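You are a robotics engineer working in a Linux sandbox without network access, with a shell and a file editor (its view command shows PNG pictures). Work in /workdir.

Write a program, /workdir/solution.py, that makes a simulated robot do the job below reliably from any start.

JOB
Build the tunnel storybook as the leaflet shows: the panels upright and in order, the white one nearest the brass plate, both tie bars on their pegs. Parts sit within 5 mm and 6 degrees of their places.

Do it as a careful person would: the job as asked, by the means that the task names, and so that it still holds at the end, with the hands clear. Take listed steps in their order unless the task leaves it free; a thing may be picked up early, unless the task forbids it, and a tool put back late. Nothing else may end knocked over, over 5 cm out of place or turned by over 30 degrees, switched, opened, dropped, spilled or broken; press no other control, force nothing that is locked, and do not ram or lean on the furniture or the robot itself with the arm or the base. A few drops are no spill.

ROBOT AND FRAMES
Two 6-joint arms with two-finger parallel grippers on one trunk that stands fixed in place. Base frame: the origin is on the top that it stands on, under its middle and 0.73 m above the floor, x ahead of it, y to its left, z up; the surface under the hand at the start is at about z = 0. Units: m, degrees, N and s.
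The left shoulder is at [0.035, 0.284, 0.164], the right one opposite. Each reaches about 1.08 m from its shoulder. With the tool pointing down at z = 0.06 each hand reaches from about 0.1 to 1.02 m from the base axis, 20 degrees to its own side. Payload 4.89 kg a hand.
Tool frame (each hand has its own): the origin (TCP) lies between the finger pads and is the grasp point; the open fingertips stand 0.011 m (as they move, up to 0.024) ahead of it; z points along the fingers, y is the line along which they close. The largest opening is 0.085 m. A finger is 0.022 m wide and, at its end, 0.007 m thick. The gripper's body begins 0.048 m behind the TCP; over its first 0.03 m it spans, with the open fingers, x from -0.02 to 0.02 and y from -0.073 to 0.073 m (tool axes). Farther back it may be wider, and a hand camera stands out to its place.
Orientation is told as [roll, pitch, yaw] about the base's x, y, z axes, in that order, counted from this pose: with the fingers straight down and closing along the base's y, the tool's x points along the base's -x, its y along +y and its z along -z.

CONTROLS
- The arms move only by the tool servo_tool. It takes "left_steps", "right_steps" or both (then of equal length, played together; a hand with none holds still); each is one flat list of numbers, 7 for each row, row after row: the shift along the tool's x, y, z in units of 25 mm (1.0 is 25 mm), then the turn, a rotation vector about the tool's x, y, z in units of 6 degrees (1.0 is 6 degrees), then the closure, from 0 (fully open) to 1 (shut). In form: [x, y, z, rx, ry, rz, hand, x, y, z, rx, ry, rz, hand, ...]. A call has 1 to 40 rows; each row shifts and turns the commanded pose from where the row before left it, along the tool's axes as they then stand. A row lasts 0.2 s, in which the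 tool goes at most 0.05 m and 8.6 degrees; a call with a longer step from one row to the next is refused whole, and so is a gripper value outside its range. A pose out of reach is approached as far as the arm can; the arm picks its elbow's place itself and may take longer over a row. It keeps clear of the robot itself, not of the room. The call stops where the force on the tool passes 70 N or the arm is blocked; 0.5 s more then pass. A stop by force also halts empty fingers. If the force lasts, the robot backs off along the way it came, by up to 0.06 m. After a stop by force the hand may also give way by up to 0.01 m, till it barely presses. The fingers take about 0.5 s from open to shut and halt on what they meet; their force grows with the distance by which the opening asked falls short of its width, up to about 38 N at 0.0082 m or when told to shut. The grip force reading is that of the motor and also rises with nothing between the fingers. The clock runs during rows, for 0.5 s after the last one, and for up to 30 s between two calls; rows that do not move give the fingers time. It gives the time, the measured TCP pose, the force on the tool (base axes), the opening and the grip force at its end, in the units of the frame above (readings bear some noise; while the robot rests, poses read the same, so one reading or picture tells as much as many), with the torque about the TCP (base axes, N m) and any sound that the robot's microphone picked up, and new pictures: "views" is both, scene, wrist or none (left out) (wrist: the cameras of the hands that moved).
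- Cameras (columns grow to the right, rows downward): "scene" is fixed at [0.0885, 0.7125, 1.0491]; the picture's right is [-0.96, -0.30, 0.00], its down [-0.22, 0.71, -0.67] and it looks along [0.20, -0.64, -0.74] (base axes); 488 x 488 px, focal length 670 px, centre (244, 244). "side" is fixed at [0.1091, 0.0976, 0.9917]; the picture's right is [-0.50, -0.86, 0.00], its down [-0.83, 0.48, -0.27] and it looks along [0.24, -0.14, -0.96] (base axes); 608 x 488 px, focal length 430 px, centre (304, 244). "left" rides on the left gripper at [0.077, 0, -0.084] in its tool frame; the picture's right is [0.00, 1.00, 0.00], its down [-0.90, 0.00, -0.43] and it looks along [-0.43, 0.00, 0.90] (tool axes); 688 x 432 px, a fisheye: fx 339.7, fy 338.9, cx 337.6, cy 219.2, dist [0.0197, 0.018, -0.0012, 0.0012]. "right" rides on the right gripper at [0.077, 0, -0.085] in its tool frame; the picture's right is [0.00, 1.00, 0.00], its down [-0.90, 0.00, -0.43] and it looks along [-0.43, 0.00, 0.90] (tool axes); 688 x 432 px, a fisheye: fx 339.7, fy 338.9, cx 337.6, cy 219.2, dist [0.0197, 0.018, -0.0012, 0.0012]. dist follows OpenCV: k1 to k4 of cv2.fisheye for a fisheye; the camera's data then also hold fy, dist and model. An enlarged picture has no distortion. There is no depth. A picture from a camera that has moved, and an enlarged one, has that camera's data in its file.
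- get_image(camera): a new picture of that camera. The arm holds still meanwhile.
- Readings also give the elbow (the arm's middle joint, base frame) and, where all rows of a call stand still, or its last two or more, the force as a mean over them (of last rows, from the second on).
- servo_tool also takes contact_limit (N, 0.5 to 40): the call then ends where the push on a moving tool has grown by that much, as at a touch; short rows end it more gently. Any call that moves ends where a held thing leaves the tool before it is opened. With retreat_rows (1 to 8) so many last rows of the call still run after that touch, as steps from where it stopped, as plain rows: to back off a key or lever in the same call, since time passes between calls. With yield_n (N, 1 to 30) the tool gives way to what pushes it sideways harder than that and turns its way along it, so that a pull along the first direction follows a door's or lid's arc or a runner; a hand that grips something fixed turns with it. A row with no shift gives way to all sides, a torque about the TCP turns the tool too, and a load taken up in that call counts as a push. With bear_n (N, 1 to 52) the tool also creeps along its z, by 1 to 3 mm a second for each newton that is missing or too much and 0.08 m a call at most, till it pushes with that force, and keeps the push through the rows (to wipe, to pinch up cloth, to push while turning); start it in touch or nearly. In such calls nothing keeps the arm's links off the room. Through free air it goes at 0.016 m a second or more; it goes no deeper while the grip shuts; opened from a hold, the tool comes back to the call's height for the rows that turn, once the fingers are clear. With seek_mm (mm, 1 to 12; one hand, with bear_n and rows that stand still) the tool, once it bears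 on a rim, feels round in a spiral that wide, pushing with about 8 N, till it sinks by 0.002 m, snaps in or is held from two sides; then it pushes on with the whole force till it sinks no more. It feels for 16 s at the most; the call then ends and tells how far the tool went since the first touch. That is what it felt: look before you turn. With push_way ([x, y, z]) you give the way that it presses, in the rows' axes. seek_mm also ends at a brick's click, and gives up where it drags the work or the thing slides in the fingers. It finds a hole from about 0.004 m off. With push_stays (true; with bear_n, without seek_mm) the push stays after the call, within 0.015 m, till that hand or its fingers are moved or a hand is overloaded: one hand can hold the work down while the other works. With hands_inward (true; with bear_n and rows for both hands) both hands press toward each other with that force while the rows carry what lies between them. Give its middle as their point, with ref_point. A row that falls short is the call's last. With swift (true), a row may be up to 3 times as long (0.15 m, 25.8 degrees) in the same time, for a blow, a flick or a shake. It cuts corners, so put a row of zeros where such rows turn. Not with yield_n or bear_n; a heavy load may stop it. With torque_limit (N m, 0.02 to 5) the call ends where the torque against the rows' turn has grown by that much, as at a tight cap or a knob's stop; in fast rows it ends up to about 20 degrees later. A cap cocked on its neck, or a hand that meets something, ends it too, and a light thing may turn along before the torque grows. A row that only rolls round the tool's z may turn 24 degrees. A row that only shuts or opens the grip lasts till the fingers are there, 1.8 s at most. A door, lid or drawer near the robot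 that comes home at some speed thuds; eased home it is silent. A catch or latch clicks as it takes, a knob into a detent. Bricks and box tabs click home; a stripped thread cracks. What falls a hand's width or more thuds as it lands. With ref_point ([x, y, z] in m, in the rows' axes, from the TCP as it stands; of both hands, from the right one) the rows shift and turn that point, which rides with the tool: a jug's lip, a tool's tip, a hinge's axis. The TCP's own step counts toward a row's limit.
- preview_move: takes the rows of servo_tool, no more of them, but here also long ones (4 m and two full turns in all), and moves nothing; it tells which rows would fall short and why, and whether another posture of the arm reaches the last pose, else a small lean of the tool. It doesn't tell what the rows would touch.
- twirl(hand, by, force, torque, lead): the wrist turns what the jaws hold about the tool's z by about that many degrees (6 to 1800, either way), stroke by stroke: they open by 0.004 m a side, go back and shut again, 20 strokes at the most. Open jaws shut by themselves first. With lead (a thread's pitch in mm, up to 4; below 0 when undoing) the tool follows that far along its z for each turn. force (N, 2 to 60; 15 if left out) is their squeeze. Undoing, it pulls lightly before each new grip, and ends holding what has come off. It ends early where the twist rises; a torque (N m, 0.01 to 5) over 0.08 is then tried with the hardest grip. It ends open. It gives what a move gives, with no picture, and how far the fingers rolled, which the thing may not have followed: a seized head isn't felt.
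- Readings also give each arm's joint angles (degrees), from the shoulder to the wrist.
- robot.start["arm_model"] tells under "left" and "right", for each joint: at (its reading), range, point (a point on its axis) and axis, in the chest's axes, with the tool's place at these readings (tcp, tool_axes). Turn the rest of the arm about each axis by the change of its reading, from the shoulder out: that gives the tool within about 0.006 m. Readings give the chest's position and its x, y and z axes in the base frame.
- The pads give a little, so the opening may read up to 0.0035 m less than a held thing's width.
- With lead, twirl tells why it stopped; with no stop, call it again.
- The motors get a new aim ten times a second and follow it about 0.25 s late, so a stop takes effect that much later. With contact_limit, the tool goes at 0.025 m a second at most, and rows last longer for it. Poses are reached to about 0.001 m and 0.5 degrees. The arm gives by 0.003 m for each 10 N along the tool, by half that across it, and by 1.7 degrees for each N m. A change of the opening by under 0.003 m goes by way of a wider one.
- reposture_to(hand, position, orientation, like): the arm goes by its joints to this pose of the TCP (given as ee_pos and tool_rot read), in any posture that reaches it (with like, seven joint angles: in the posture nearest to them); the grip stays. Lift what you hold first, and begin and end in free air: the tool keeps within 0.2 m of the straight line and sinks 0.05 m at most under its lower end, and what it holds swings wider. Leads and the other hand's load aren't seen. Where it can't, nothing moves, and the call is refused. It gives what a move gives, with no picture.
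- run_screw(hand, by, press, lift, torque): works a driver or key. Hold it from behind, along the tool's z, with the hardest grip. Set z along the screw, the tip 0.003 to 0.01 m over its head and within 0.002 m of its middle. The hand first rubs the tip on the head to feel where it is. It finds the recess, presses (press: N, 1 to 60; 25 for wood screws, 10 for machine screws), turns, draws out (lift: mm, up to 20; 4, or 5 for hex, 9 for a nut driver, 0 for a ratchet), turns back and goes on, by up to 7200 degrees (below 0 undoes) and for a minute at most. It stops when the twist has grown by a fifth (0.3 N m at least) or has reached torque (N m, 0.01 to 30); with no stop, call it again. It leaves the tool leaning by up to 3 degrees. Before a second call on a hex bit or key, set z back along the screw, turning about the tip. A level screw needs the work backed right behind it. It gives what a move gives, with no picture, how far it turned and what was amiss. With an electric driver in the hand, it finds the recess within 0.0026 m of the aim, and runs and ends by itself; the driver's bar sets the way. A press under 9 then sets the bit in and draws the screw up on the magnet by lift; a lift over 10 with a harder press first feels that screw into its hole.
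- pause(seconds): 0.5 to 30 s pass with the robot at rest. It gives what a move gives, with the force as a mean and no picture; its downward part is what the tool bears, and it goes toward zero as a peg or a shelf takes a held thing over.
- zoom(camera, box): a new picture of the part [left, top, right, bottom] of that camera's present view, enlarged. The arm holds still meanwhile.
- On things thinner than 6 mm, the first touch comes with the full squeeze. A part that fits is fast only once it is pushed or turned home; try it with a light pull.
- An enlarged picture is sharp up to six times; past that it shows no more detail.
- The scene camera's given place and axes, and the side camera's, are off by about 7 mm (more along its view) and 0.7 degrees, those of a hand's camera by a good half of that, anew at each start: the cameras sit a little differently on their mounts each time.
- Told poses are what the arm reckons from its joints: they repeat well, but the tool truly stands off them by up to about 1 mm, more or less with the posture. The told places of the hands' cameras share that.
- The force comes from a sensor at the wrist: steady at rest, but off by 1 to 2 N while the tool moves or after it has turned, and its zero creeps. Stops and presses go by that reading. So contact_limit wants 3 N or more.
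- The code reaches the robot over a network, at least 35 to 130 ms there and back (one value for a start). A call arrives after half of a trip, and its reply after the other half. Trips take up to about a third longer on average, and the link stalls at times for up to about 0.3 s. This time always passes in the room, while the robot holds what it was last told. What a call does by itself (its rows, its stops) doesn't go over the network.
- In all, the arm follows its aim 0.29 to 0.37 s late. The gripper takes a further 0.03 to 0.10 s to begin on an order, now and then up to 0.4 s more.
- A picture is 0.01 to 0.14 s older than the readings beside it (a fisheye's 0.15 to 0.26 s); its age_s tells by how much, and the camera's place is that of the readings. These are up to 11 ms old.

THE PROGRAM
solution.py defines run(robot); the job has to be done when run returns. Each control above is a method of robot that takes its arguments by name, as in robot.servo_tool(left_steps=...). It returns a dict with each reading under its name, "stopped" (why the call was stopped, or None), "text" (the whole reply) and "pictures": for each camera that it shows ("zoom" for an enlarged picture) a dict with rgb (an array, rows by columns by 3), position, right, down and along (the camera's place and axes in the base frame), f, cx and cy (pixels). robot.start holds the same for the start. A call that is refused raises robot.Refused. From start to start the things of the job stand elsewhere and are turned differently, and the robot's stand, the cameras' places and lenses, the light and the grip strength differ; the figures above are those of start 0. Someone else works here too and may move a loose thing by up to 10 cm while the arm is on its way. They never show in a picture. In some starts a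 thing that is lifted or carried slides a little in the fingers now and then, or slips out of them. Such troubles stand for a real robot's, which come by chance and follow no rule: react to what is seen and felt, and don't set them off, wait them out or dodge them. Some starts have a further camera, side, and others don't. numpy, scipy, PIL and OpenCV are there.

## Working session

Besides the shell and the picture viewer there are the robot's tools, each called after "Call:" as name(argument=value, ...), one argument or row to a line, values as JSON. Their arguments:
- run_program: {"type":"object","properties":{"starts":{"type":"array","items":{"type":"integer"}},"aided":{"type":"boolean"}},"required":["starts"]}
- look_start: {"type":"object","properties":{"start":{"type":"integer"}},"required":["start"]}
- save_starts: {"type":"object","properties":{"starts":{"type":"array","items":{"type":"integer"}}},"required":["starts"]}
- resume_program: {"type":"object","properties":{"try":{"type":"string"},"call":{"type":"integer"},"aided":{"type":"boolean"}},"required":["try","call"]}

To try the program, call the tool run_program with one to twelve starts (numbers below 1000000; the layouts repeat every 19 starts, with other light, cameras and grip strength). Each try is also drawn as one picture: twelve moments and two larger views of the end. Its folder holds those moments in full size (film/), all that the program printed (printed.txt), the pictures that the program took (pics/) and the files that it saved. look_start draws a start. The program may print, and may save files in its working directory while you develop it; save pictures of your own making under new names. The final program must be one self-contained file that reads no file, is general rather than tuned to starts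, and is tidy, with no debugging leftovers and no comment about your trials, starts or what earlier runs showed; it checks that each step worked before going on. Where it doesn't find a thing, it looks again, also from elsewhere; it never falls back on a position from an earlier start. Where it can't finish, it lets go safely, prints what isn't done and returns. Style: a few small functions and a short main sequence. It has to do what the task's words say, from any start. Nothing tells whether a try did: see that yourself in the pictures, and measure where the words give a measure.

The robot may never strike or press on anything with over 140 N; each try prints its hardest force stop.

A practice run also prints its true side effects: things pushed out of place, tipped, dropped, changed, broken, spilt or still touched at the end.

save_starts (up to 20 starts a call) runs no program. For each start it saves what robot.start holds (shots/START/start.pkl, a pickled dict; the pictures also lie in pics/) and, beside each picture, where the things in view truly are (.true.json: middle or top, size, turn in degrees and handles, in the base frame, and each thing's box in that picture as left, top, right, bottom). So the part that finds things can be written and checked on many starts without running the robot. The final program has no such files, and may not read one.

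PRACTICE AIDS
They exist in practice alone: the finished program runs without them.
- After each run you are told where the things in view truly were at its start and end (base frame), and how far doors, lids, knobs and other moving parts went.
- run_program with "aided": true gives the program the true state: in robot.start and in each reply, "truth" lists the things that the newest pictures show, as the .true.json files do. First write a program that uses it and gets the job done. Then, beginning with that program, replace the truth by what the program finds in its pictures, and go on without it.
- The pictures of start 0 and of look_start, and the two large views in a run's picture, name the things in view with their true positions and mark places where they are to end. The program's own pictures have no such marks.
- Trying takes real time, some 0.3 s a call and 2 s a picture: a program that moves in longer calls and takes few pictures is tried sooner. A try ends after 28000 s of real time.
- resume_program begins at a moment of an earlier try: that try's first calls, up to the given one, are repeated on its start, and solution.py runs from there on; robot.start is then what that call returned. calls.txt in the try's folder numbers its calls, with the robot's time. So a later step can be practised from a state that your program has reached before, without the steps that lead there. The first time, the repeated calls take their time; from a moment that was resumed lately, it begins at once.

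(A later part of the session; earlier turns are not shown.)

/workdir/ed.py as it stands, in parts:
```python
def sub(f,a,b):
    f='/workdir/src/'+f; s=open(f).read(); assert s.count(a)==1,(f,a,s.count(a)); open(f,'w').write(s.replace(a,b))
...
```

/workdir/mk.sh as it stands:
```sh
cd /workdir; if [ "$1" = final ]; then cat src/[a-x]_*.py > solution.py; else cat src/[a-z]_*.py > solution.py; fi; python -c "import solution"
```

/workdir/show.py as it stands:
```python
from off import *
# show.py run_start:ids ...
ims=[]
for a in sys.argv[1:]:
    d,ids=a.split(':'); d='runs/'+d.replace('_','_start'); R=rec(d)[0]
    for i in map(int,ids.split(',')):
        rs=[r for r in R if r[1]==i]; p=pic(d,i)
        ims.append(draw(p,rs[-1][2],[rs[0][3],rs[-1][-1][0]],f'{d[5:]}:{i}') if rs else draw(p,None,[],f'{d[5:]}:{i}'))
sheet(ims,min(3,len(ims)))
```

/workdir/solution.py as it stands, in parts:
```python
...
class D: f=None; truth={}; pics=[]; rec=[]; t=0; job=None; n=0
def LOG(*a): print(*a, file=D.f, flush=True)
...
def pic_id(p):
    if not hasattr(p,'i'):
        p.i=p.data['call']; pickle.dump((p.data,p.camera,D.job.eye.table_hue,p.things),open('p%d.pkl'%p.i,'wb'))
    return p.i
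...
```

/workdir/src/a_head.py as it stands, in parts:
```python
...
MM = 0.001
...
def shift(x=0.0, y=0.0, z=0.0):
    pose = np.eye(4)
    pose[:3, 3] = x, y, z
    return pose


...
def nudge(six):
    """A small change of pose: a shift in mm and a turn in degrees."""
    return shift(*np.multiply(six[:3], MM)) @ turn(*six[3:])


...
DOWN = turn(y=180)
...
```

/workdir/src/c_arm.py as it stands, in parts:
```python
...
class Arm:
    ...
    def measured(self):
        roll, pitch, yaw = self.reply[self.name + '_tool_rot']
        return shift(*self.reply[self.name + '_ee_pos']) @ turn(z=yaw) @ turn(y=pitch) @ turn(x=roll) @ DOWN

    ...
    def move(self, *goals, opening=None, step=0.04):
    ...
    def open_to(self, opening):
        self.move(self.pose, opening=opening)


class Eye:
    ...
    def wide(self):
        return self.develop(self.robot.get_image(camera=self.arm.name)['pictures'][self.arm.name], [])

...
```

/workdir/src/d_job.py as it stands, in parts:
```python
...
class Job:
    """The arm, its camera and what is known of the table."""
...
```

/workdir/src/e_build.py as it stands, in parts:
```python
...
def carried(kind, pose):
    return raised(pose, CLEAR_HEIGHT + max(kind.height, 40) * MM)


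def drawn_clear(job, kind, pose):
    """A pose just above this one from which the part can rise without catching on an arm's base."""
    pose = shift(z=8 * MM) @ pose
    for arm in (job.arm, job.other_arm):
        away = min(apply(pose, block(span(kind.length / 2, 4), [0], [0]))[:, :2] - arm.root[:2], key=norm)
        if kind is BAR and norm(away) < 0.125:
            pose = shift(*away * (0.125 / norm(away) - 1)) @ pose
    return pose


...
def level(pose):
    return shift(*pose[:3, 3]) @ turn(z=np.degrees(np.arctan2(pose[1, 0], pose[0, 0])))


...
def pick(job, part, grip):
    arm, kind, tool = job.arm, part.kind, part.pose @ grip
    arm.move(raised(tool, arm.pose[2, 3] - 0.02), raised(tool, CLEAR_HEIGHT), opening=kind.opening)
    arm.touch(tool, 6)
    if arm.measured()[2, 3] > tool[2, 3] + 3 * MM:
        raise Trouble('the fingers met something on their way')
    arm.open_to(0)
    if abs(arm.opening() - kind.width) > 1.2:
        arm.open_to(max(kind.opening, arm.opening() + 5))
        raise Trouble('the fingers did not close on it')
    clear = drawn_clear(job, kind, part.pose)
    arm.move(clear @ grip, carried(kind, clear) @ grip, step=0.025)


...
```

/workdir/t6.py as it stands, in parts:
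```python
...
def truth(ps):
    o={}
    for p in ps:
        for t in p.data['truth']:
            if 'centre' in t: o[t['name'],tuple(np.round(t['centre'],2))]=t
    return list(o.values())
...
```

```bash
cd /workdir; python show.py 024_33:171,188,258; cat off.py
```

```text
import pickle,glob,time,sys,os
exec(''.join(open(f).read() for f in sorted(glob.glob('src/[a-e]_*.py'))))
np.set_printoptions(precision=2,suppress=True,linewidth=170)
def pic(d,i): return Picture(*pickle.load(open(f'{d}/p{i}.pkl','rb')))
def rec(d): return pickle.load(open(d+'/rec.pkl','rb'))
def draw(p,shape,poses,txt='',size=450):
    im=np.ascontiguousarray(p.data['rgb'][...,::-1]); im=(255*(im/255.)**.7).astype(np.uint8)
    for pose,c in zip(poses[::-1],[(0,255,0),(0,0,255),(255,0,0)]):
        try: P,_=outline(p,shape,pose)
        except Trouble: continue
        for u in p.project(apply(pose,P)): cv2.circle(im,np.int32(u*8),12,c,-1,cv2.LINE_AA,3)
    cv2.putText(im,txt,(5,25),0,.9,(0,255,255),2)
    im=cv2.copyMakeBorder(im,0,688-im.shape[0],0,688-im.shape[1],cv2.BORDER_CONSTANT)
    return cv2.resize(im,(size,size),interpolation=cv2.INTER_AREA)
def sheet(ims,cols=3):
    while len(ims)%cols: ims.append(ims[0]*0)
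    cv2.imwrite('pics/a.png',np.vstack([np.hstack(ims[r:r+cols]) for r in range(0,len(ims),cols)]))
```

View /workdir/pics/a.png

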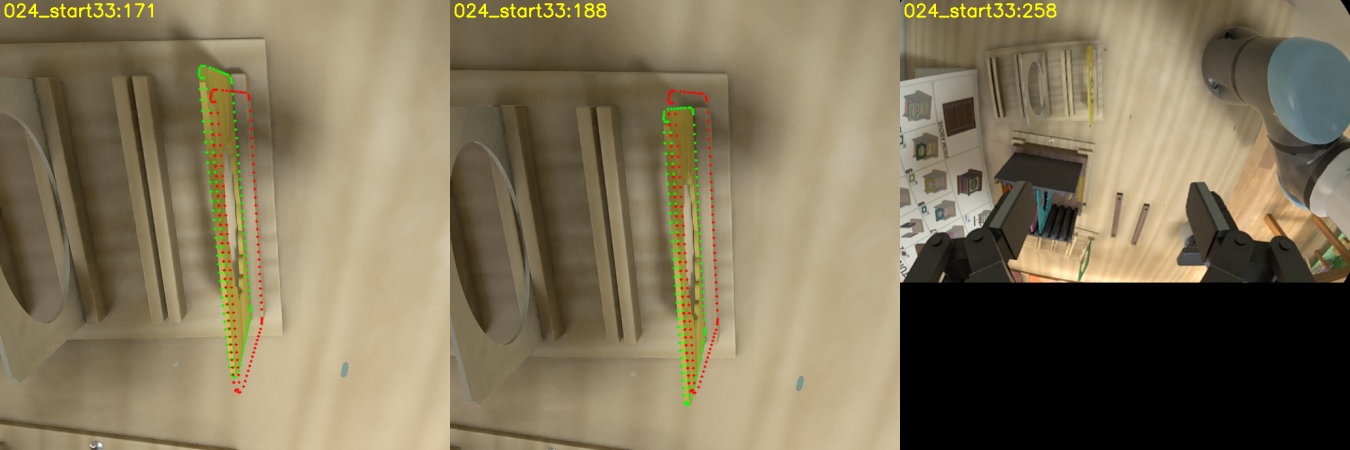

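View /workdir/runs/024_start33/film.png

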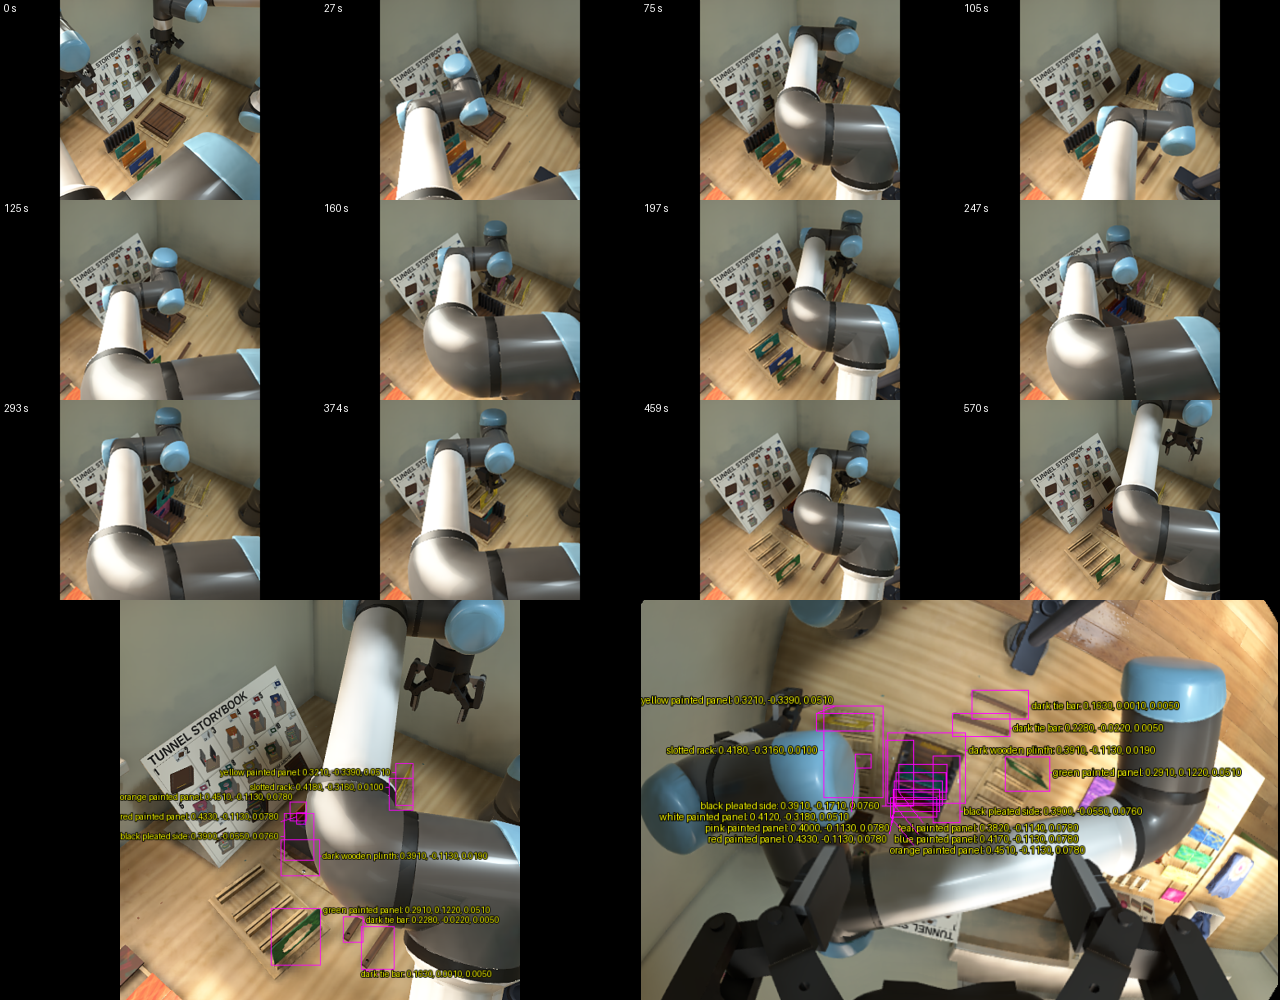

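```bash
cd /workdir; cp src/y_test.py y_keep.txt; cat > src/y_test.py <<'E'
def resumed(robot):
    robot.start['arm_model']={'left':{'point':[[0.06,0.42,0]]},'right':{'point':[[0.06,-0.42,0]]}}
    robot.start['pictures']=robot.get_image(camera='left')['pictures']
    return Job(robot)
def run(robot):
    job=resumed(robot); arm=job.arm; arm.closure=1-22/85
    def tr(tag):
        t=D.truth['yellow painted panel'][0]; r=min(D.truth['slotted rack'],key=lambda r:r['centre'][1])
        LOG(tag,arm.measured()[:3,3]/MM,'F',arm.reply['left_contact_force'],'T',arm.reply['left_torque'],'P',t['centre'],t['yaw'],t['tilt'],'R',r['centre'],r['yaw'],r['tilt'])
    tr('start'); arm.open_to(22); tr('rest'); arm.open_to(0); tr('shut'); arm.open_to(0); tr('shut')
    low=arm.pose
    for z in (2,4,6,8,12,16,24,40):
        arm.move(shift(z=z*MM)@low); tr(z)
    LOG(pic_id(job.eye.wide()))
    print(arm.reply['text'])
E
sh mk.sh
```

```text
(no output)
```

Call:
resume_program(
  try="024_start33",
  call=174,
  aided=true,
)

```text
start 33: the program ran to its end; ended at 330 s after 13 calls; force stops 0; side effects: tb yellow is still touched; picture: runs/025_start33/film.png
truly, at the start (base frame, m): black pleated side middle [0.467, 0.091, 0.069], turned 170.0 degrees; black pleated side middle [0.488, -0.335, 0.069], turned -170.0 degrees; white painted panel middle [0.395, -0.351, 0.051], turned -80.0 degrees; green painted panel middle [0.285, 0.124, 0.051], turned -100.0 degrees; yellow painted panel middle [0.306, -0.366, 0.051], turned -80.0 degrees; teal painted panel middle [0.418, 0.1, 0.051], turned -100.0 degrees; pink painted panel middle [0.439, -0.343, 0.051], turned -80.0 degrees; blue painted panel middle [0.329, 0.116, 0.051], turned -100.0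 degrees; red painted panel middle [0.35, -0.359, 0.051], turned -80.0 degrees; orange painted panel middle [0.373, 0.108, 0.051], turned -100.0 degrees; dark tie bar middle [0.228, -0.022, 0.005], turned -87.0 degrees; dark tie bar middle [0.522, -0.129, 0.005], turned -87.0 degrees; storybook leaflet middle [0.654, -0.121, 0.133], turned -89.0 degrees; slotted rack middle [0.403, -0.35, 0.01], turned -80.0 degrees; dark wooden plinth middle [0.39, -0.112, 0.019], turned -90.0 degrees; slotted rack middle [0.381, 0.106, 0.01], turned -100.0 degrees
truly, at the end (base frame, m): black pleated side middle [0.391, -0.171, 0.076], turned 90.0 degrees; black pleated side middle [0.391, -0.054, 0.076], turned -90.0 degrees; white painted panel middle [0.402, -0.35, 0.09], turned -80.0 degrees; green painted panel middle [0.291, 0.122, 0.051], turned -100.0 degrees; yellow painted panel middle [0.311, -0.366, 0.092], turned -80.0 degrees; teal painted panel middle [0.382, -0.114, 0.078], turned -90.0 degrees; pink painted panel middle [0.4, -0.113, 0.078], turned -90.0 degrees; blue painted panel middle [0.417, -0.113, 0.078], turned -90.0 degrees; red painted panel middle [0.433, -0.113, 0.078], turned -90.0 degrees; orange painted panel middle [0.451, -0.113, 0.078], turned -90.0 degrees; dark tie bar middle [0.228, -0.022, 0.005], turned -87.0 degrees; dark tie bar middle [0.163, 0.001, 0.005], turned -90.0 degrees; slotted rack middle [0.41, -0.349, 0.049], turned -80.0 degrees; dark wooden plinth middle [0.391, -0.113, 0.019], turned -90.0 degrees; storybook leaflet middle [0.654, -0.121, 0.133], turned -89.0 degrees
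truly, parts that move: orange page flap turns from 180 (shut) to 0 (open) degrees: -0 at the start, -0 to -0 on the way, -0 at the end; purple page flap turns from 180 (shut) to 0 (open) degrees: -0 at the start, -0 to -0 on the way, -0 at the end
t: 329.9
left_ee_pos: [0.3094, -0.3664, 0.139]
left_tool_rot: [-3.2, 0.0, 100.1]
left_contact_force: [-0.6, -0.1, -2.3]
left_mean force: [-0.38, 0.09, -2.15]
left_torque: [-0.04, 0.1, -0.04]
left_gripper_width: 0.0021
left_grasp_force: 29.6
left_joint angles: [64.0, 49.8, 0.0, 48.8, 99.5, 93.0, 164.1]
left_elbow: [0.1959, 0.125, 0.4379]
right_ee_pos: [0.1796, -0.1157, 0.6906]
right_tool_rot: [0.0, -0.1, 20.0]
right_contact_force: [0.1, 0.2, 0.2]
right_mean force: [0.2, 0.18, 0.47]
right_torque: [-0.01, 0.02, -0.01]
right_gripper_width: 0.0851
right_grasp_force: 0.0
right_joint angles: [44.4, 1.2, 0.0, 27.6, 29.0, 90.1, 24.4]
right_elbow: [0.061, -0.4091, 0.589]
left joints allow a turn about the tool's z of: [340.0, -10.0]
chest position: [0.0001, -0.0, 0.1641]
chest axes: [[1.0, 0.0, 0.0], [0.0, 1.0, 0.0], [0.0, 0.0, 1.0]]
```

```bash
cd /workdir; cat runs/025_start33/o.txt | cut -c1-220; grep -A3 "rough 171" runs/024_start33/o.txt; grep -h "rough\|fine\|seen" runs/024_start3[0-3]/o.txt | awk '/rough/{r=$0} /fine/{f=$0} /seen/{print r, f, $0}' | sed 's/  */ /g' | grep -v "brown\|black" | head -70
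```

```text
start [ 309.4 -366.7   98.6] F [-0.3, 0.2, 0.3] T [-0.04, -0.04, 0.0] P [0.31, -0.367, 0.051] -80.0 2 R [0.408, -0.349, 0.01] -80.0 0
rest [ 309.4 -366.7   98.6] F [0.5, 0.1, 0.1] T [-0.03, 0.07, 0.0] P [0.31, -0.367, 0.051] -80.0 2 R [0.408, -0.349, 0.01] -80.0 0
shut [ 309.2 -366.7   98.9] F [-1.3, -0.1, 0.8] T [-0.09, 0.07, -0.01] P [0.311, -0.366, 0.051] -80.0 2 R [0.409, -0.349, 0.01] -80.0 0
shut [ 309.2 -366.7   98.9] F [-1.3, 0.0, 0.5] T [-0.1, 0.07, -0.01] P [0.311, -0.366, 0.051] -80.0 2 R [0.409, -0.349, 0.01] -80.0 0
2 [ 309.5 -366.7  100.2] F [-0.3, 0.5, -1.9] T [-0.11, 0.06, 0.01] P [0.311, -0.366, 0.053] -80.0 2 R [0.409, -0.349, 0.011] -80.0 0
4 [ 309.4 -366.6  101.8] F [0.0, 0.3, -2.5] T [-0.09, 0.18, -0.01] P [0.311, -0.366, 0.054] -80.0 2 R [0.409, -0.349, 0.012] -80.0 1
6 [ 309.2 -366.8  104.2] F [-0.6, 0.5, -2.5] T [-0.11, 0.12, -0.02] P [0.311, -0.366, 0.057] -80.0 2 R [0.409, -0.349, 0.014] -80.0 1
8 [ 309.3 -366.5  106.6] F [-1.0, -0.2, -2.2] T [-0.01, 0.06, -0.02] P [0.311, -0.366, 0.059] -80.0 2 R [0.409, -0.349, 0.017] -80.0 1
12 [ 308.9 -366.7  111. ] F [-0.6, 0.2, -2.5] T [-0.07, 0.08, -0.02] P [0.311, -0.366, 0.064] -80.0 2 R [0.409, -0.349, 0.022] -80.0 0
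16 [ 308.6 -366.7  114.2] F [-0.2, 0.6, -2.7] T [-0.15, 0.15, -0.02] P [0.311, -0.366, 0.067] -80.0 2 R [0.409, -0.349, 0.025] -80.0 0
  RACK 11 [0. 0.]
24 [ 308.6 -366.5  123.1] F [-0.2, 0.3, -2.7] T [-0.1, 0.16, -0.01] P [0.311, -0.366, 0.076] -80.0 2 R [0.409, -0.349, 0.033] -80.0 0
  RACK 12 [1. 0.]
40 [ 309.4 -366.4  139. ] F [-0.6, -0.1, -2.3] T [-0.04, 0.1, -0.04] P [0.311, -0.366, 0.092] -80.0 2 R [0.41, -0.349, 0.049] -80.0 0
13
END calls 13 t 329.9 real 22 cpu 0
     rough 171 yellow 0.73 [-7.5 -2.3  0.  -3.   0.   1.2]
     fine  171 0.92 [ 0.1  0.1  0.  -0.1  0.  -0.2]
  seen 171 [ 0.2 -1.8 -0.   0.   2. ]
  grip [ 0.  0. -1.]
 rough 91 orange 0.70 [-0.8 -0.3 0. -0.8 0. 0.5] fine 91 0.91 [-0.5 0.1 0. -0.4 0. -0.1] seen 91 [0.6 0.2 0. 0.4 0. ]
 rough 104 orange 0.77 [ 0. -1.5 0. 0. 0. 0.2] fine 104 0.99 [ 0.2 0.4 -0. -0.3 -0. -0.1] seen 104 [ 0.3 -0.1 -0.1 0.2 0. ]
 rough 107 red 0.77 [-3. 0.2 0. -0.7 0. -1.3] fine 107 0.93 [-0.2 0.1 0. -0.4 0. 0.1] seen 107 [ 0.9 -0.4 0. -0.2 0. ]
 rough 120 red 0.73 [ 0. -0.5 0. 0. 0. 0.2] fine 120 0.95 [-0.5 0.3 0. 0. 0. 0.1] seen 120 [ 0.6 0.1 -0.1 0.3 0. ]
 rough 123 blue 0.80 [-0.8 -0.5 0. -0.8 0. 0.5] fine 123 0.92 [ 0.2 0.3 -0. -0.4 0. 0.1] seen 123 [ 0.2 0. -0. -0.4 0. ]
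 rough 132 blue 0.79 [ 0. -1. 0. -0.8 0. 0. ] fine 132 0.91 [ 0.3 0.2 -0. -0.5 0. 0. ] seen 132 [ 0.4 0.1 -0. -0.3 0. ]
 rough 145 blue 0.67 [-0.8 -0.8 0. 0. 0. 0.2] fine 145 0.98 [ 0.1 0. 0. -0.2 -0. -0.2] seen 145 [ 0.4 0.4 -0.1 0.1 0. ]
 rough 148 pink 0.78 [-0. 0.2 0. -0.8 -0. 1.7] fine 148 0.91 [-0.4 0.2 0. -0.4 0. 0.2] seen 148 [ 0.8 0.3 0. -0.1 0. ]
 rough 161 pink 0.70 [-0.8 -0.7 0. 0. 0. -0.5] fine 161 0.95 [ 0.1 0.1 0. -0.2 -0. 0.3] seen 161 [ 0.5 0.5 -0.1 -0.2 0. ]
 rough 164 teal 0.82 [-1.5 -5. 0. 0.7 -0. 1. ] fine 164 0.86 [-0.2 0.1 -0. -0.2 -0. -0.1] seen 164 [ 0.6 -0. -0. -0.1 2. ]
 rough 177 teal 0.78 [ 0. -1. 0. 0. 0. -0.] fine 177 0.97 [-0.4 0. 0. -0.2 0. 0.2] seen 177 [ 0.6 0.1 -0.1 0.2 0. ]
 rough 180 yellow 0.76 [-2.2 -2.3 0. -0.8 0. 2. ] fine 180 0.90 [ 0.1 0.2 -0. -0.5 -0. 0.1] seen 180 [ 0.3 -0.5 -0. 0.1 0. ]
 rough 193 yellow 0.76 [-0.8 -1. 0. 0. 0. -0.2] fine 193 0.96 [-0. 0.1 -0. -0.2 0. -0. ] seen 193 [ 0.3 0.3 -0.1 -0.3 0. ]
 rough 196 green 0.80 [ 0. -3.7 0. -1.5 0. 1. ] fine 196 0.86 [-0.6 0.1 -0. 0.1 -0. 0. ] seen 196 [ 0.8 -0.5 -0. 0. 0. ]
 rough 209 green 0.76 [ 0. -1.8 0. 0. 0. -0.2] fine 209 0.98 [ 1. 0.1 0. -0.3 0. 0.2] seen 209 [ 2.1 0.5 -0.1 -0.1 0. ]
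 rough 212 white 0.62 [-3. -3.5 0. -1.5 -0. 2. ] fine 212 0.85 [ 0. -0. 0. 0. -0. 0.1] seen 212 [ 0.8 -0.3 0. 0.1 0. ]
 rough 225 white 0.79 [ 0.7 -0.8 0. 0. 0. -0. ] fine 225 0.96 [-0.1 0. 0. -0.2 0. 0. ] seen 225 [ 1.7 0.5 -0.1 0. 0. ]
 rough 138 orange 0.66 [ 1.5 0.5 0. -0.8 0. -1.7] fine 138 0.94 [ 0.4 0.3 0. -0. -0. 0.2] seen 138 [-0.1 -1. 0. -0.5 0. ]
 rough 151 orange 0.72 [-0.7 -0.5 0. 0. 0. -0.2] fine 151 0.97 [ 0.4 0.2 0. -0.4 0. 0.3] seen 151 [-0.2 -0.7 0.6 0. 0. ]
 rough 154 red 0.72 [-3.8 -1.5 0. -0.8 -0. 0.3] fine 154 0.89 [ 0.3 0.2 0. 0. -0. 0.1] seen 154 [-0.8 -1. 0. 0.3 0. ]
 rough 167 red 0.71 [-0.7 -1.3 0. 0. 0. 0. ] fine 167 0.95 [0.6 0.2 0. 0. 0. 0.2] seen 167 [-0.1 -1. 0.6 0.2 0. ]
 rough 170 blue 0.77 [ 3. -2.3 0. -0.8 -0. -1.5] fine 170 0.92 [-0.1 0.1 0. -0.2 0. 0.1] seen 170 [-0.2 -1. 0. -0.4 0. ]
 rough 183 blue 0.71 [-0.8 -1. 0. 0. 0. 0.2] fine 183 0.96 [-0.1 0. 0. -0.1 0. -0.2] seen 183 [-1.8 -1.1 0.6 0. 0. ]
 rough 186 pink 0.78 [-2.3 -3.2 0. -0.8 -0. 0. ] fine 186 0.91 [-0.3 -0.1 0. 0. 0. 0.2] seen 186 [-1.2 -1.3 0. 0.2 0. ]
 rough 199 pink 0.76 [ 0.8 -0.3 0. 0. 0. 0. ] fine 199 0.96 [-0.1 0.1 -0. -0. 0. -0.1] seen 199 [ 0.8 -0.2 0.6 -0.1 0. ]
 rough 202 teal 0.78 [ 0. -3.5 0. -0.7 -0. -1.3] fine 202 0.84 [ 0.2 0.2 -0. -0.3 0. -0.1] seen 202 [ 0.1 -1.1 -0. -0.4 0. ]
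 rough 215 teal 0.79 [ 0. -0.5 0. 0. 0. 0.2] fine 215 0.97 [ 0.6 -0. -0. -0.1 0. -0.2] seen 215 [ 0.7 -0.7 0.6 0.1 0. ]
 rough 218 yellow 0.76 [ 0.8 -5. 0. -0.8 -0. 0. ] fine 218 0.92 [0. 0.2 0. 0.1 0. 0. ] seen 218 [-0.5 -1.3 0. 0. 0. ]
 rough 231 yellow 0.77 [ 0.8 -0.5 0. 0. 0. -0.2] fine 231 0.93 [ 0.2 -0.1 0. -0.1 0. 0.1] seen 231 [ 0. -0.7 0.6 -0.2 0. ]
 rough 234 green 0.76 [ 1.5 -3.3 0. -1.5 -0. -1.3] fine 234 0.87 [0.5 0.1 0. 0.5 0. 0.1] seen 234 [-0.1 -1. -0. -0.2 0. ]
 rough 247 green 0.75 [ 0.8 -1.3 0. 0. 0. -0.2] fine 247 0.98 [ 0.7 -0.1 -0. -0.2 -0. 0. ] seen 247 [ 0.5 -0.5 0.6 -0.3 0. ]
 rough 250 white 0.63 [-1.5 -8.2 0. -0.8 -0. 0. ] fine 250 0.85 [ 0.4 0. -0. -0. -0. -0. ] seen 250 [-0.6 -1.2 -0. -0. 0. ]
 rough 263 white 0.73 [ 0. -0.7 0. 0. 0. -0.2] fine 263 0.98 [-0. -0.2 0. 0. 0. 0. ] seen 263 [ 0.1 -0.9 0.6 -0.2 0. ]
 rough 91 orange 0.73 [ 2.2 0.5 0. -0.8 -0. -1.7] fine 91 0.91 [ 0.2 -0.1 0. -0.1 -0. -0. ] seen 91 [-0.7 -0.2 0. 0.2 0. ]
 rough 104 orange 0.78 [-0. 0.5 0. 0. 0. 0. ] fine 104 0.98 [ 0. -0.1 -0. 0.1 -0. -0. ] seen 104 [-0.2 0.6 0.8 -0.1 0. ]
 rough 107 red 0.76 [-3.8 1. 0. -0.7 0. 1. ] fine 107 0.92 [ 0.2 0.2 0. -0.2 0. -0.1] seen 107 [-0.5 -0.3 0. -0.1 0. ]
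 rough 120 red 0.64 [ 0. -0.7 0. 0. 0. 0. ] fine 120 0.96 [-0.1 0.1 0. -0. -0. 0.3] seen 120 [-0.3 0.5 0.9 0.3 0. ]
 rough 123 blue 0.83 [ 0.7 -1.3 0. -0.8 0. 1. ] fine 123 0.93 [ 0.1 0.2 0. -0.2 0. 0.2] seen 123 [-0.8 -0.2 0. 0.2 0. ]
 rough 136 blue 0.73 [-1.5 -0.5 0. 0. 0. 0.5] fine 136 0.97 [ 1. 0.1 -0. 0.1 0. -0.1] seen 136 [0.3 0.8 0.8 0.4 0. ]
 rough 139 pink 0.79 [-0.7 -1.8 0. -0.7 0. 1. ] fine 139 0.93 [ 0.3 0.1 0. 0. 0. -0. ] seen 139 [-0.6 -0.3 0. -0. 0. ]
 rough 152 pink 0.68 [ 0. -0.8 0. 0. 0. -0.5] fine 152 0.97 [ 0.3 0.1 -0. 0. 0. 0.3] seen 152 [ 0.1 0.5 0.8 -0.2 0. ]
 rough 155 teal 0.82 [ 0.7 -0.2 0. -0.8 0. 1. ] fine 155 0.85 [-0.3 0.1 0. -0.2 -0. 0.2] seen 155 [-0.1 0.3 0. 0.2 0. ]
 rough 168 teal 0.76 [-0.8 -0.5 0. 0. 0. 0.2] fine 168 0.98 [ 0.1 0. 0. -0. 0. -0.2] seen 168 [-0.8 0.6 0.9 0. 0. ]
 rough 171 yellow 0.76 [-1.5 -2. 0. -0.8 -0. 0.8] fine 171 0.91 [-0.2 0.2 0. -0. -0. 0.1] seen 171 [-0.8 -0.4 0. -0.1 0. ]
 rough 184 yellow 0.73 [-0.8 -1. 0. 0. 0. 0.2] fine 184 0.97 [ 0.2 -0. -0. 0. 0. -0.1] seen 184 [-0.8 0.1 0.9 0.1 0. ]
 rough 187 green 0.78 [ 0. -1. 0. -0.8 0. 1.2] fine 187 0.89 [-0. 0.3 0. -0.1 0. 0. ] seen 187 [-0.7 -0.1 0. 0.3 0. ]
 rough 200 green 0.73 [-1.5 -1.8 0. 0. 0. 0.2] fine 200 0.96 [-0.1 0.3 0. -0.1 0. -0.3] seen 200 [-1.8 0.6 0.9 -0.1 0. ]
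 rough 203 white 0.67 [-0.8 -2.2 0. -0.7 0. 1. ] fine 203 0.85 [ 0. 0.1 -0. -0.3 0. -0.1] seen 203 [-0.9 0. 0. -0.1 0. ]
 rough 216 white 0.83 [-0. -1.5 0. 0. 0. 0. ] fine 216 0.96 [ 0.5 0. -0. -0. 0. -0.1] seen 216 [ 0.2 0.6 0.8 -0.2 0. ]
 rough 91 orange 0.71 [ 0. -0.5 0. -0.7 0. -1. ] fine 91 0.90 [ 0. -0. 0. -0.1 -0. -0.1] seen 91 [ 0. -1.2 0. -0.1 0. ]
 rough 104 orange 0.81 [-0.8 -0.7 0. 0. 0. -0.2] fine 104 0.97 [-0.2 -0.1 0. -0.1 -0. -0. ] seen 104 [ 0.7 -0.5 0.4 -0.2 0. ]
 rough 107 red 0.74 [-0.8 -0.5 0. -0.8 0. 0.8] fine 107 0.94 [-0.1 0.1 0. -0.1 0. 0.1] seen 107 [-0. -2.3 -0. -0.1 0. ]
 rough 120 red 0.74 [ 0. -0.3 0. 0. 0. -0.2] fine 120 0.96 [ 0.7 0. -0. -0.1 0. -0.1] seen 120 [ 1.3 -0.9 0.3 -0.3 0. ]
 rough 123 blue 0.79 [-0. -2.8 0. -0.7 0. -1. ] fine 123 0.91 [-0.3 0.1 0. -0.2 -0. 0.1] seen 123 [ 0.3 -1.3 -0. 0.1 0. ]
 rough 136 blue 0.69 [ 0.8 -1. 0. 0. 0. -0.5] fine 136 0.95 [ 0.2 0.1 0. -0. 0. 0.3] seen 136 [ 1.5 -1.5 0.4 -0.2 0. ]
 rough 139 pink 0.79 [ 3. -2.3 0. -0.8 0. 1. ] fine 139 0.93 [-0.1 0.1 0. -0.2 0. 0.1] seen 139 [ 0.1 -1.4 0. 0.1 0. ]
 rough 152 pink 0.72 [ 0. -1.2 0. 0. 0. -0.5] fine 152 0.99 [-0.3 0.2 0. 0. 0. 0.3] seen 152 [ 0.3 -0.6 0.4 -0.1 0. ]
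 rough 155 teal 0.81 [ 2.3 -5. 0. -0.7 0. -1. ] fine 155 0.84 [ 0. 0.4 -0. -0.4 -0. 0.1] seen 155 [ 0.7 -1.7 -0. 0.1 0. ]
 rough 168 teal 0.80 [-0.7 -1. 0. 0. 0. 0. ] fine 168 0.97 [-0.2 0.1 0. -0. 0. 0.1] seen 168 [ 0.7 -1.5 0.4 0.2 0. ]
 rough 171 yellow 0.73 [-7.5 -2.3 0. -3. 0. 1.2] fine 171 0.92 [ 0.1 0.1 0. -0.1 0. -0.2] seen 171 [ 0.2 -1.8 -0. 0. 2. ]
 rough 188 yellow 0.74 [ 6. -2.5 0. -3. 0. -0.2] fine 188 0.88 [-0.1 0.1 0. -0.1 -0. -0.1] seen 188 [-0.5 -1. 0. -0.3 2. ]
 rough 205 yellow 0.73 [ 4.5 -2.8 0. -3. 0. 0. ] fine 205 0.90 [ 0. 0.1 0. 0. -0. -0. ] seen 205 [ 0.3 -1.8 -0. -0.3 2. ]
 rough 222 yellow 0.73 [ 6. -2.5 0. -3. 0. 0.3] fine 222 0.89 [-0.1 0. 0. -0.1 0. -0.2] seen 222 [-0.4 -1.3 0. -0.3 2. ]
 rough 239 yellow 0.72 [ 4.5 -4.2 0. -3. -0. 0.3] fine 239 0.87 [ 0.3 0.2 0. -0.2 -0. -0. ] seen 239 [-0. -1.6 0. -0.1 2. ]
 rough 256 yellow 0.73 [ 4.5 -4. 0. -3. 0. 0. ] fine 256 0.87 [ 0.3 0. 0. -0.1 -0. -0. ] seen 256 [ 0.4 -1.8 0. -0.1 2. ]
```

```bash
cd /workdir; cat ed.py; python - <<'E'
from ed import *
sub('e_build','''def drawn_clear(job, kind, pose):
    """A pose just above this one from which the part can rise without catching on an arm's base."""
    pose = shift(z=8 * MM) @ pose
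''','''def upright(kind, pose):
    """The part stood straight on its foot, so that it does not wedge in its slot."""
    return level(pose @ shift(z=-kind.height * MM)) @ shift(z=kind.height * MM)


def drawn_clear(job, kind, pose):
    """A pose just above this one from which the part can rise without catching on an arm's base."""
    pose = shift(z=8 * MM) @ upright(kind, pose)
''')
sub('e_build','''    arm.move(clear @ grip, carried(kind, clear) @ grip, step=0.025)
''','''    arm.move(upright(kind, part.pose) @ grip)
    arm.move(clear @ grip, carried(kind, clear) @ grip, step=0.025)
''')
E
grep -n "upright" src/e_build.py; grep -h "rough\|fine\|seen" runs/024_start*/o.txt | awk '/rough/{r=$0} /fine/{f=$0} /seen/{print r, f, $0}' | sed 's/  */ /g' | grep "black" | grep "[1-9]\. *\]$" | head -30
```

```text
def sub(f,a,b):
    f='/workdir/src/'+f; s=open(f).read(); assert s.count(a)==1,(f,a,s.count(a)); open(f,'w').write(s.replace(a,b))
def between(f,a,b,new):
    f='/workdir/src/'+f; s=open(f).read(); i=s.index(a); j=s.index(b,i) if b else len(s); open(f,'w').write(s[:i]+new+s[j:])
 rough 55 black 0.74 [-0.7 -3.2 0. -2.2 0. -0.5] fine 55 0.87 [-0. -0.1 0.1 -0.4 -0. 0.2] seen 55 [ 1.4 1.2 -0. -0.3 3. ]
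 rough 73 black 0.61 [-1.5 -3. 0. -2.2 0. -1.3] fine 73 0.84 [ 0.4 0.4 0. -0.9 0. 0.4] seen 73 [-0.3 1.3 -0.1 0.1 3. ]
 rough 55 black 0.64 [-0. -4.7 0. -3. 0. 0.7] fine 55 0.80 [ 0.5 0. 0. -0.5 -0. -0.1] seen 55 [-0.8 -1.3 -0.3 -0.4 3. ]
 rough 73 black 0.59 [ 0. -5. 0. -2.3 0. -1.5] fine 73 0.73 [-0.8 0.4 0. -1.1 -0. 0.1] seen 73 [-0.9 -1. -0.3 -0.4 3. ]
 rough 88 black 0.66 [ 0. 1.5 0. -0.8 0. -0. ] fine 88 0.75 [ 0.3 -0.1 0. 0.1 0. 0. ] seen 88 [ 1.3 -0.6 1.2 -0.1 1. ]
 rough 37 black 0.69 [ 0.8 -4. 0. -3. -0. -1. ] fine 37 0.86 [-0. 0.1 0. 0.3 0. -0.1] seen 37 [-1.1 0.4 -0.1 -0.1 3. ]
 rough 55 black 0.79 [-3. -3.2 0. -3. -0. -1.2] fine 55 0.85 [-0.5 -0.1 0. 0.2 -0. -0.1] seen 55 [-0.7 1.1 -0.1 -0.4 3. ]
 rough 70 black 0.61 [ 0.8 1.5 0. 0. 0. -0.2] fine 70 0.86 [-0.4 -0.3 0. -0.6 0. 0.2] seen 70 [-0.7 -1. 0.1 -0.1 1. ]
 rough 55 black 0.71 [ 1.5 -3.3 0. -3. 0. 0.8] fine 55 0.86 [-0.2 -0. 0.1 0.2 -0. 0. ] seen 55 [-0.7 -0.1 -0.1 -0.2 3. ]
 rough 70 black 0.67 [ 0. 0.8 0. -0.8 0. -0. ] fine 70 0.79 [-0.3 -0.1 0. 0.2 -0. -0.1] seen 70 [-0.6 0.7 0.1 -0.2 1. ]
 rough 73 black 0.70 [ 2.2 -3.3 0. -3. -0. -0.2] fine 73 0.84 [-0.4 0.1 -0. 0.2 0. -0. ] seen 73 [-0.7 0.4 -0.1 -0.3 3. ]
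 rough 88 black 0.59 [ 1.5 1.8 0. -0.8 -0. -0. ] fine 88 0.84 [-0.5 -0.1 0. -0.1 -0. 0.1] seen 88 [ 0.1 -1.1 0.1 -0. 1. ]
 rough 73 black 0.80 [-0.8 -3.8 0. -2.2 -0. -1. ] fine 73 0.88 [-0.1 0.2 0. -0.5 -0. 0.1] seen 73 [-0.8 0.9 -0.1 0.1 3. ]
 rough 91 black 0.71 [ 1.5 -5. 0. -2.2 0. 1.5] fine 91 0.84 [-0.5 0.4 0. -0.6 -0. 0.1] seen 91 [-0.6 0.7 -0.1 -0.4 3. ]
 rough 106 black 0.52 [ 0. 2. 0. -0.8 0. -0. ] fine 106 0.84 [-0.5 -0.3 0. -0.3 0. -0.1] seen 106 [-0.8 -0.8 0.5 -0.1 1. ]
 rough 55 black 0.64 [-1.5 -3.7 0. -3. 0. 1.7] fine 55 0.80 [-0. 0.1 -0. -0. 0. -0. ] seen 55 [-0.8 0.4 -0.2 -0.3 3. ]
 rough 73 black 0.63 [ 0. -3. 0. -3. -0. 0.3] fine 73 0.78 [-0.3 0.2 0. -0.2 -0. -0. ] seen 73 [-1.2 0.1 -0.2 0.2 3. ]
 rough 88 black 0.54 [ 0. 1.8 0. 0. 0. -0. ] fine 88 0.84 [ 0.1 -0.2 0. -0.9 0. -0. ] seen 88 [-0.5 -1.2 0.7 -0. 1. ]
 rough 55 black 0.71 [ 2.3 -5.2 0. -2.2 -0. -0.2] fine 55 0.83 [-0.2 0.6 0. -0.7 0. 0.1] seen 55 [-0.7 0.7 -0.1 -0.1 3. ]
 rough 73 black 0.66 [ 1.5 -4.7 0. -3. 0. 0.7] fine 73 0.83 [-0.1 0.1 0. 0.2 0. -0.1] seen 73 [-1.1 0.1 -0.1 -0.3 3. ]
 rough 88 black 0.54 [-0.7 2. 0. -0.8 -0. -0. ] fine 88 0.87 [ 0.9 -0. 0. -0. -0. -0.1] seen 88 [-0.2 -0.6 0.6 -0.1 1. ]
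 rough 37 black 0.76 [ 0.7 -4.2 0. -3. 0. 0.7] fine 37 0.86 [ 0.3 -0. 0. 0.2 -0. 0.2] seen 37 [ 0.9 -1.2 -0.2 -0. 3. ]
 rough 55 black 0.73 [ 0.8 -6. 0. -3. -0. -0.8] fine 55 0.88 [0.3 0. 0.1 0.2 0. 0.2] seen 55 [ 1.2 -0.7 -0.1 0.4 3. ]
 rough 72 black 0.63 [-1.5 1.3 0. -1.5 -0. -0. ] fine 72 0.83 [ 0.1 -0. 0. 0.3 0. -0.1] seen 72 [ 0.5 0.6 0.1 -0.1 1. ]
 rough 55 black 0.67 [ 0.7 -3.7 0. -3. 0. 0.5] fine 55 0.81 [-0.3 0.3 -0. -0.3 -0. -0.1] seen 55 [-0. 1.1 -0.1 0.4 3. ]
 rough 73 black 0.63 [-1.5 -3.5 0. -3.7 0. -1.5] fine 73 0.83 [-0.2 0.3 0. 0.3 0. 0.2] seen 73 [ 0.7 -0.1 -0.2 -0.3 3. ]
 rough 102 black 0.70 [ 0.8 -4. 0. -3. 0. 1.5] fine 102 0.86 [-0.4 0.1 0. 0.1 -0. 0.1] seen 102 [-0.8 -1. -0.2 -0.4 3. ]
 rough 120 black 0.71 [-1.5 -4. 0. -3. -0. 0.5] fine 120 0.85 [ 0.1 -0. 0. 0.2 0. -0.1] seen 120 [-0.5 -0.2 -0.1 0.4 3. ]
 rough 135 black 0.59 [ 0.7 1. 0. 0. 0. -0. ] fine 135 0.84 [-0.3 -0.1 0. -0.6 0. 0.1] seen 135 [-0. -0.3 0.6 0.1 1. ]
 rough 55 black 0.63 [ 0. -4.8 0. -2.2 0. 1. ] fine 55 0.81 [ 0.7 0.6 0. -1.1 0. -0. ] seen 55 [ 0.5 0.5 -0.2 -0. 3. ]Traceback (most recent call last):
  File "<stdin>", line 2, in <module>
  File "/workdir/ed.py", line 2, in sub
    f='/workdir/src/'+f; s=open(f).read(); assert s.count(a)==1,(f,a,s.count(a)); open(f,'w').write(s.replace(a,b))
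                           ~~~~^^^
FileNotFoundError: [Errno 2] No such file or directory: '/workdir/src/e_build'
```

```bash
cd /workdir; cat > src/y_test.py <<'E'
def resumed(robot):
    robot.start['arm_model']={'left':{'point':[[0.06,0.42,0]]},'right':{'point':[[0.06,-0.42,0]]}}
    robot.start['pictures']=robot.get_image(camera='left')['pictures']
    return Job(robot)
def run(robot):
    job=resumed(robot); arm=job.arm; arm.closure=1-22/85
    def tr(tag):
        t=D.truth['yellow painted panel'][0]; r=min(D.truth['slotted rack'],key=lambda r:r['centre'][1])
        LOG(tag,'F',arm.reply.get('left_mean force'),'P',t['centre'],t['tilt'],'R',r['centre'],r['tilt'])
    grip=nudge([0,0,2,0,0,180])@DOWN
    top=level(arm.pose@inv(grip)); LOG(top)
    for roll,dy in ((0,0),(0,2),(0,4),(0,2),(0,0),(-1,0),(-1,2),(-1,4),(-1.5,4),(-2,4),(0,0)):
        P=top@nudge([0,dy,0,roll,0,0])
        arm.move(P@grip); tr(('open',roll,dy)); arm.open_to(0); low=arm.pose
        arm.move(shift(z=11*MM)@low); tr('   up'); arm.move(low); arm.open_to(22)
    arm.move(top@grip); arm.open_to(0); arm.move(shift(z=.05)@arm.pose); tr('out')
E
sh mk.sh
```

```text
(no output)
```

Call:
resume_program(
  try="024_start33",
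  call=174,
  aided=true,
)

```text
start 33: the program ran to its end; ended at 399 s after 59 calls; force stops 0; side effects: tb yellow is still touched; picture: runs/026_start33/film.png
truly, at the start (base frame, m): black pleated side middle [0.467, 0.091, 0.069], turned 170.0 degrees; black pleated side middle [0.488, -0.335, 0.069], turned -170.0 degrees; white painted panel middle [0.395, -0.351, 0.051], turned -80.0 degrees; green painted panel middle [0.285, 0.124, 0.051], turned -100.0 degrees; yellow painted panel middle [0.306, -0.366, 0.051], turned -80.0 degrees; teal painted panel middle [0.418, 0.1, 0.051], turned -100.0 degrees; pink painted panel middle [0.439, -0.343, 0.051], turned -80.0 degrees; blue painted panel middle [0.329, 0.116, 0.051], turned -100.0 degrees; red painted panel middle [0.35, -0.359, 0.051], turned -80.0 degrees; orange painted panel middle [0.373, 0.108, 0.051], turned -100.0 degrees; dark tie bar middle [0.228, -0.022, 0.005], turned -87.0 degrees; dark tie bar middle [0.522, -0.129, 0.005], turned -87.0 degrees; storybook leaflet middle [0.654, -0.121, 0.133], turned -89.0 degrees; slotted rack middle [0.403, -0.35, 0.01], turned -80.0 degrees; dark wooden plinth middle [0.39, -0.112, 0.019], turned -90.0 degrees; slotted rack middle [0.381, 0.106, 0.01], turned -100.0 degrees
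truly, at the end (base frame, m): black pleated side middle [0.391, -0.171, 0.076], turned 90.0 degrees; black pleated side middle [0.391, -0.054, 0.076], turned -90.0 degrees; white painted panel middle [0.396, -0.351, 0.051], turned -80.0 degrees; green painted panel middle [0.291, 0.122, 0.051], turned -100.0 degrees; yellow painted panel middle [0.309, -0.366, 0.1], turned -80.0 degrees; teal painted panel middle [0.382, -0.114, 0.078], turned -90.0 degrees; pink painted panel middle [0.4, -0.113, 0.078], turned -90.0 degrees; blue painted panel middle [0.417, -0.113, 0.078], turned -90.0 degrees; red painted panel middle [0.433, -0.113, 0.078], turned -90.0 degrees; orange painted panel middle [0.451, -0.113, 0.078], turned -90.0 degrees; dark tie bar middle [0.228, -0.022, 0.005], turned -87.0 degrees; dark tie bar middle [0.163, 0.001, 0.005], turned -90.0 degrees; slotted rack middle [0.406, -0.35, 0.01], turned -80.0 degrees; dark wooden plinth middle [0.391, -0.113, 0.019], turned -90.0 degrees; storybook leaflet middle [0.654, -0.121, 0.133], turned -89.0 degrees
```

```bash
cd /workdir; grep -v RACK runs/026_start33/o.txt | cut -c1-220
```

```text
[[ 0.2  1.   0.   0.3]
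 [-1.   0.2  0.  -0.4]
 [ 0.   0.   1.   0.1]
 [ 0.   0.   0.   1. ]]
('open', 0, 0) F [-0.58, 0.08, 0.13] P [0.31, -0.367, 0.051] 2 R [0.408, -0.349, 0.01] 0
   up F [-0.74, 0.63, -0.16] P [0.309, -0.367, 0.062] 0 R [0.406, -0.35, 0.01] 0
('open', 0, 2) F [-0.63, -0.14, -0.23] P [0.309, -0.366, 0.051] 0 R [0.406, -0.35, 0.01] 0
   up F [-0.3, 0.3, -0.35] P [0.311, -0.366, 0.062] 0 R [0.407, -0.349, 0.01] 0
('open', 0, 4) F [-0.9, 0.35, 0.24] P [0.311, -0.366, 0.051] 0 R [0.407, -0.349, 0.01] 0
   up F [-0.42, 0.14, -0.02] P [0.313, -0.365, 0.062] 0 R [0.41, -0.349, 0.01] 0
('open', 0, 2) F [-0.29, 0.11, -0.19] P [0.313, -0.365, 0.051] 0 R [0.41, -0.349, 0.01] 0
   up F [-0.43, 0.26, 0.02] P [0.311, -0.366, 0.062] 0 R [0.408, -0.349, 0.01] 0
('open', 0, 0) F [-0.29, 0.04, 0.08] P [0.312, -0.366, 0.051] 0 R [0.408, -0.349, 0.01] 0
   up F [-0.62, 0.26, -0.21] P [0.309, -0.366, 0.062] 0 R [0.406, -0.349, 0.01] 0
('open', -1, 0) F [-0.25, 0.42, 0.56] P [0.309, -0.365, 0.051] 0 R [0.406, -0.349, 0.01] 0
   up F [-0.14, 0.33, -0.23] P [0.309, -0.365, 0.062] 1 R [0.405, -0.35, 0.01] 0
('open', -1, 2) F [-0.7, 0.04, -0.32] P [0.308, -0.366, 0.051] 0 R [0.405, -0.35, 0.01] 0
   up F [-0.44, 0.69, -0.04] P [0.31, -0.365, 0.062] 1 R [0.406, -0.349, 0.01] 0
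('open', -1, 4) F [-0.52, 0.28, -0.07] P [0.31, -0.365, 0.051] 0 R [0.406, -0.349, 0.01] 0
   up F [-0.55, 0.26, -0.07] P [0.312, -0.365, 0.062] 1 R [0.408, -0.349, 0.01] 0
('open', -1.5, 4) F [-0.48, 0.19, 0.24] P [0.312, -0.365, 0.051] 0 R [0.408, -0.349, 0.01] 0
   up F [0.08, 0.43, 0.03] P [0.312, -0.365, 0.062] 2 R [0.408, -0.349, 0.01] 0
('open', -2, 4) F [-0.32, -0.42, 0.09] P [0.311, -0.365, 0.051] 0 R [0.408, -0.349, 0.01] 0
   up F [-0.02, 0.47, -0.13] P [0.311, -0.365, 0.061] 2 R [0.407, -0.349, 0.01] 0
('open', 0, 0) F [0.03, 0.38, -0.01] P [0.312, -0.366, 0.051] 2 R [0.407, -0.349, 0.01] 0
   up F [-0.35, 0.73, -0.02] P [0.309, -0.366, 0.062] 0 R [0.406, -0.349, 0.01] 0
out F [-0.38, 0.52, -0.27] P [0.309, -0.366, 0.1] 0 R [0.406, -0.35, 0.01] 0
END calls 59 t 398.6 real 103 cpu 0
```

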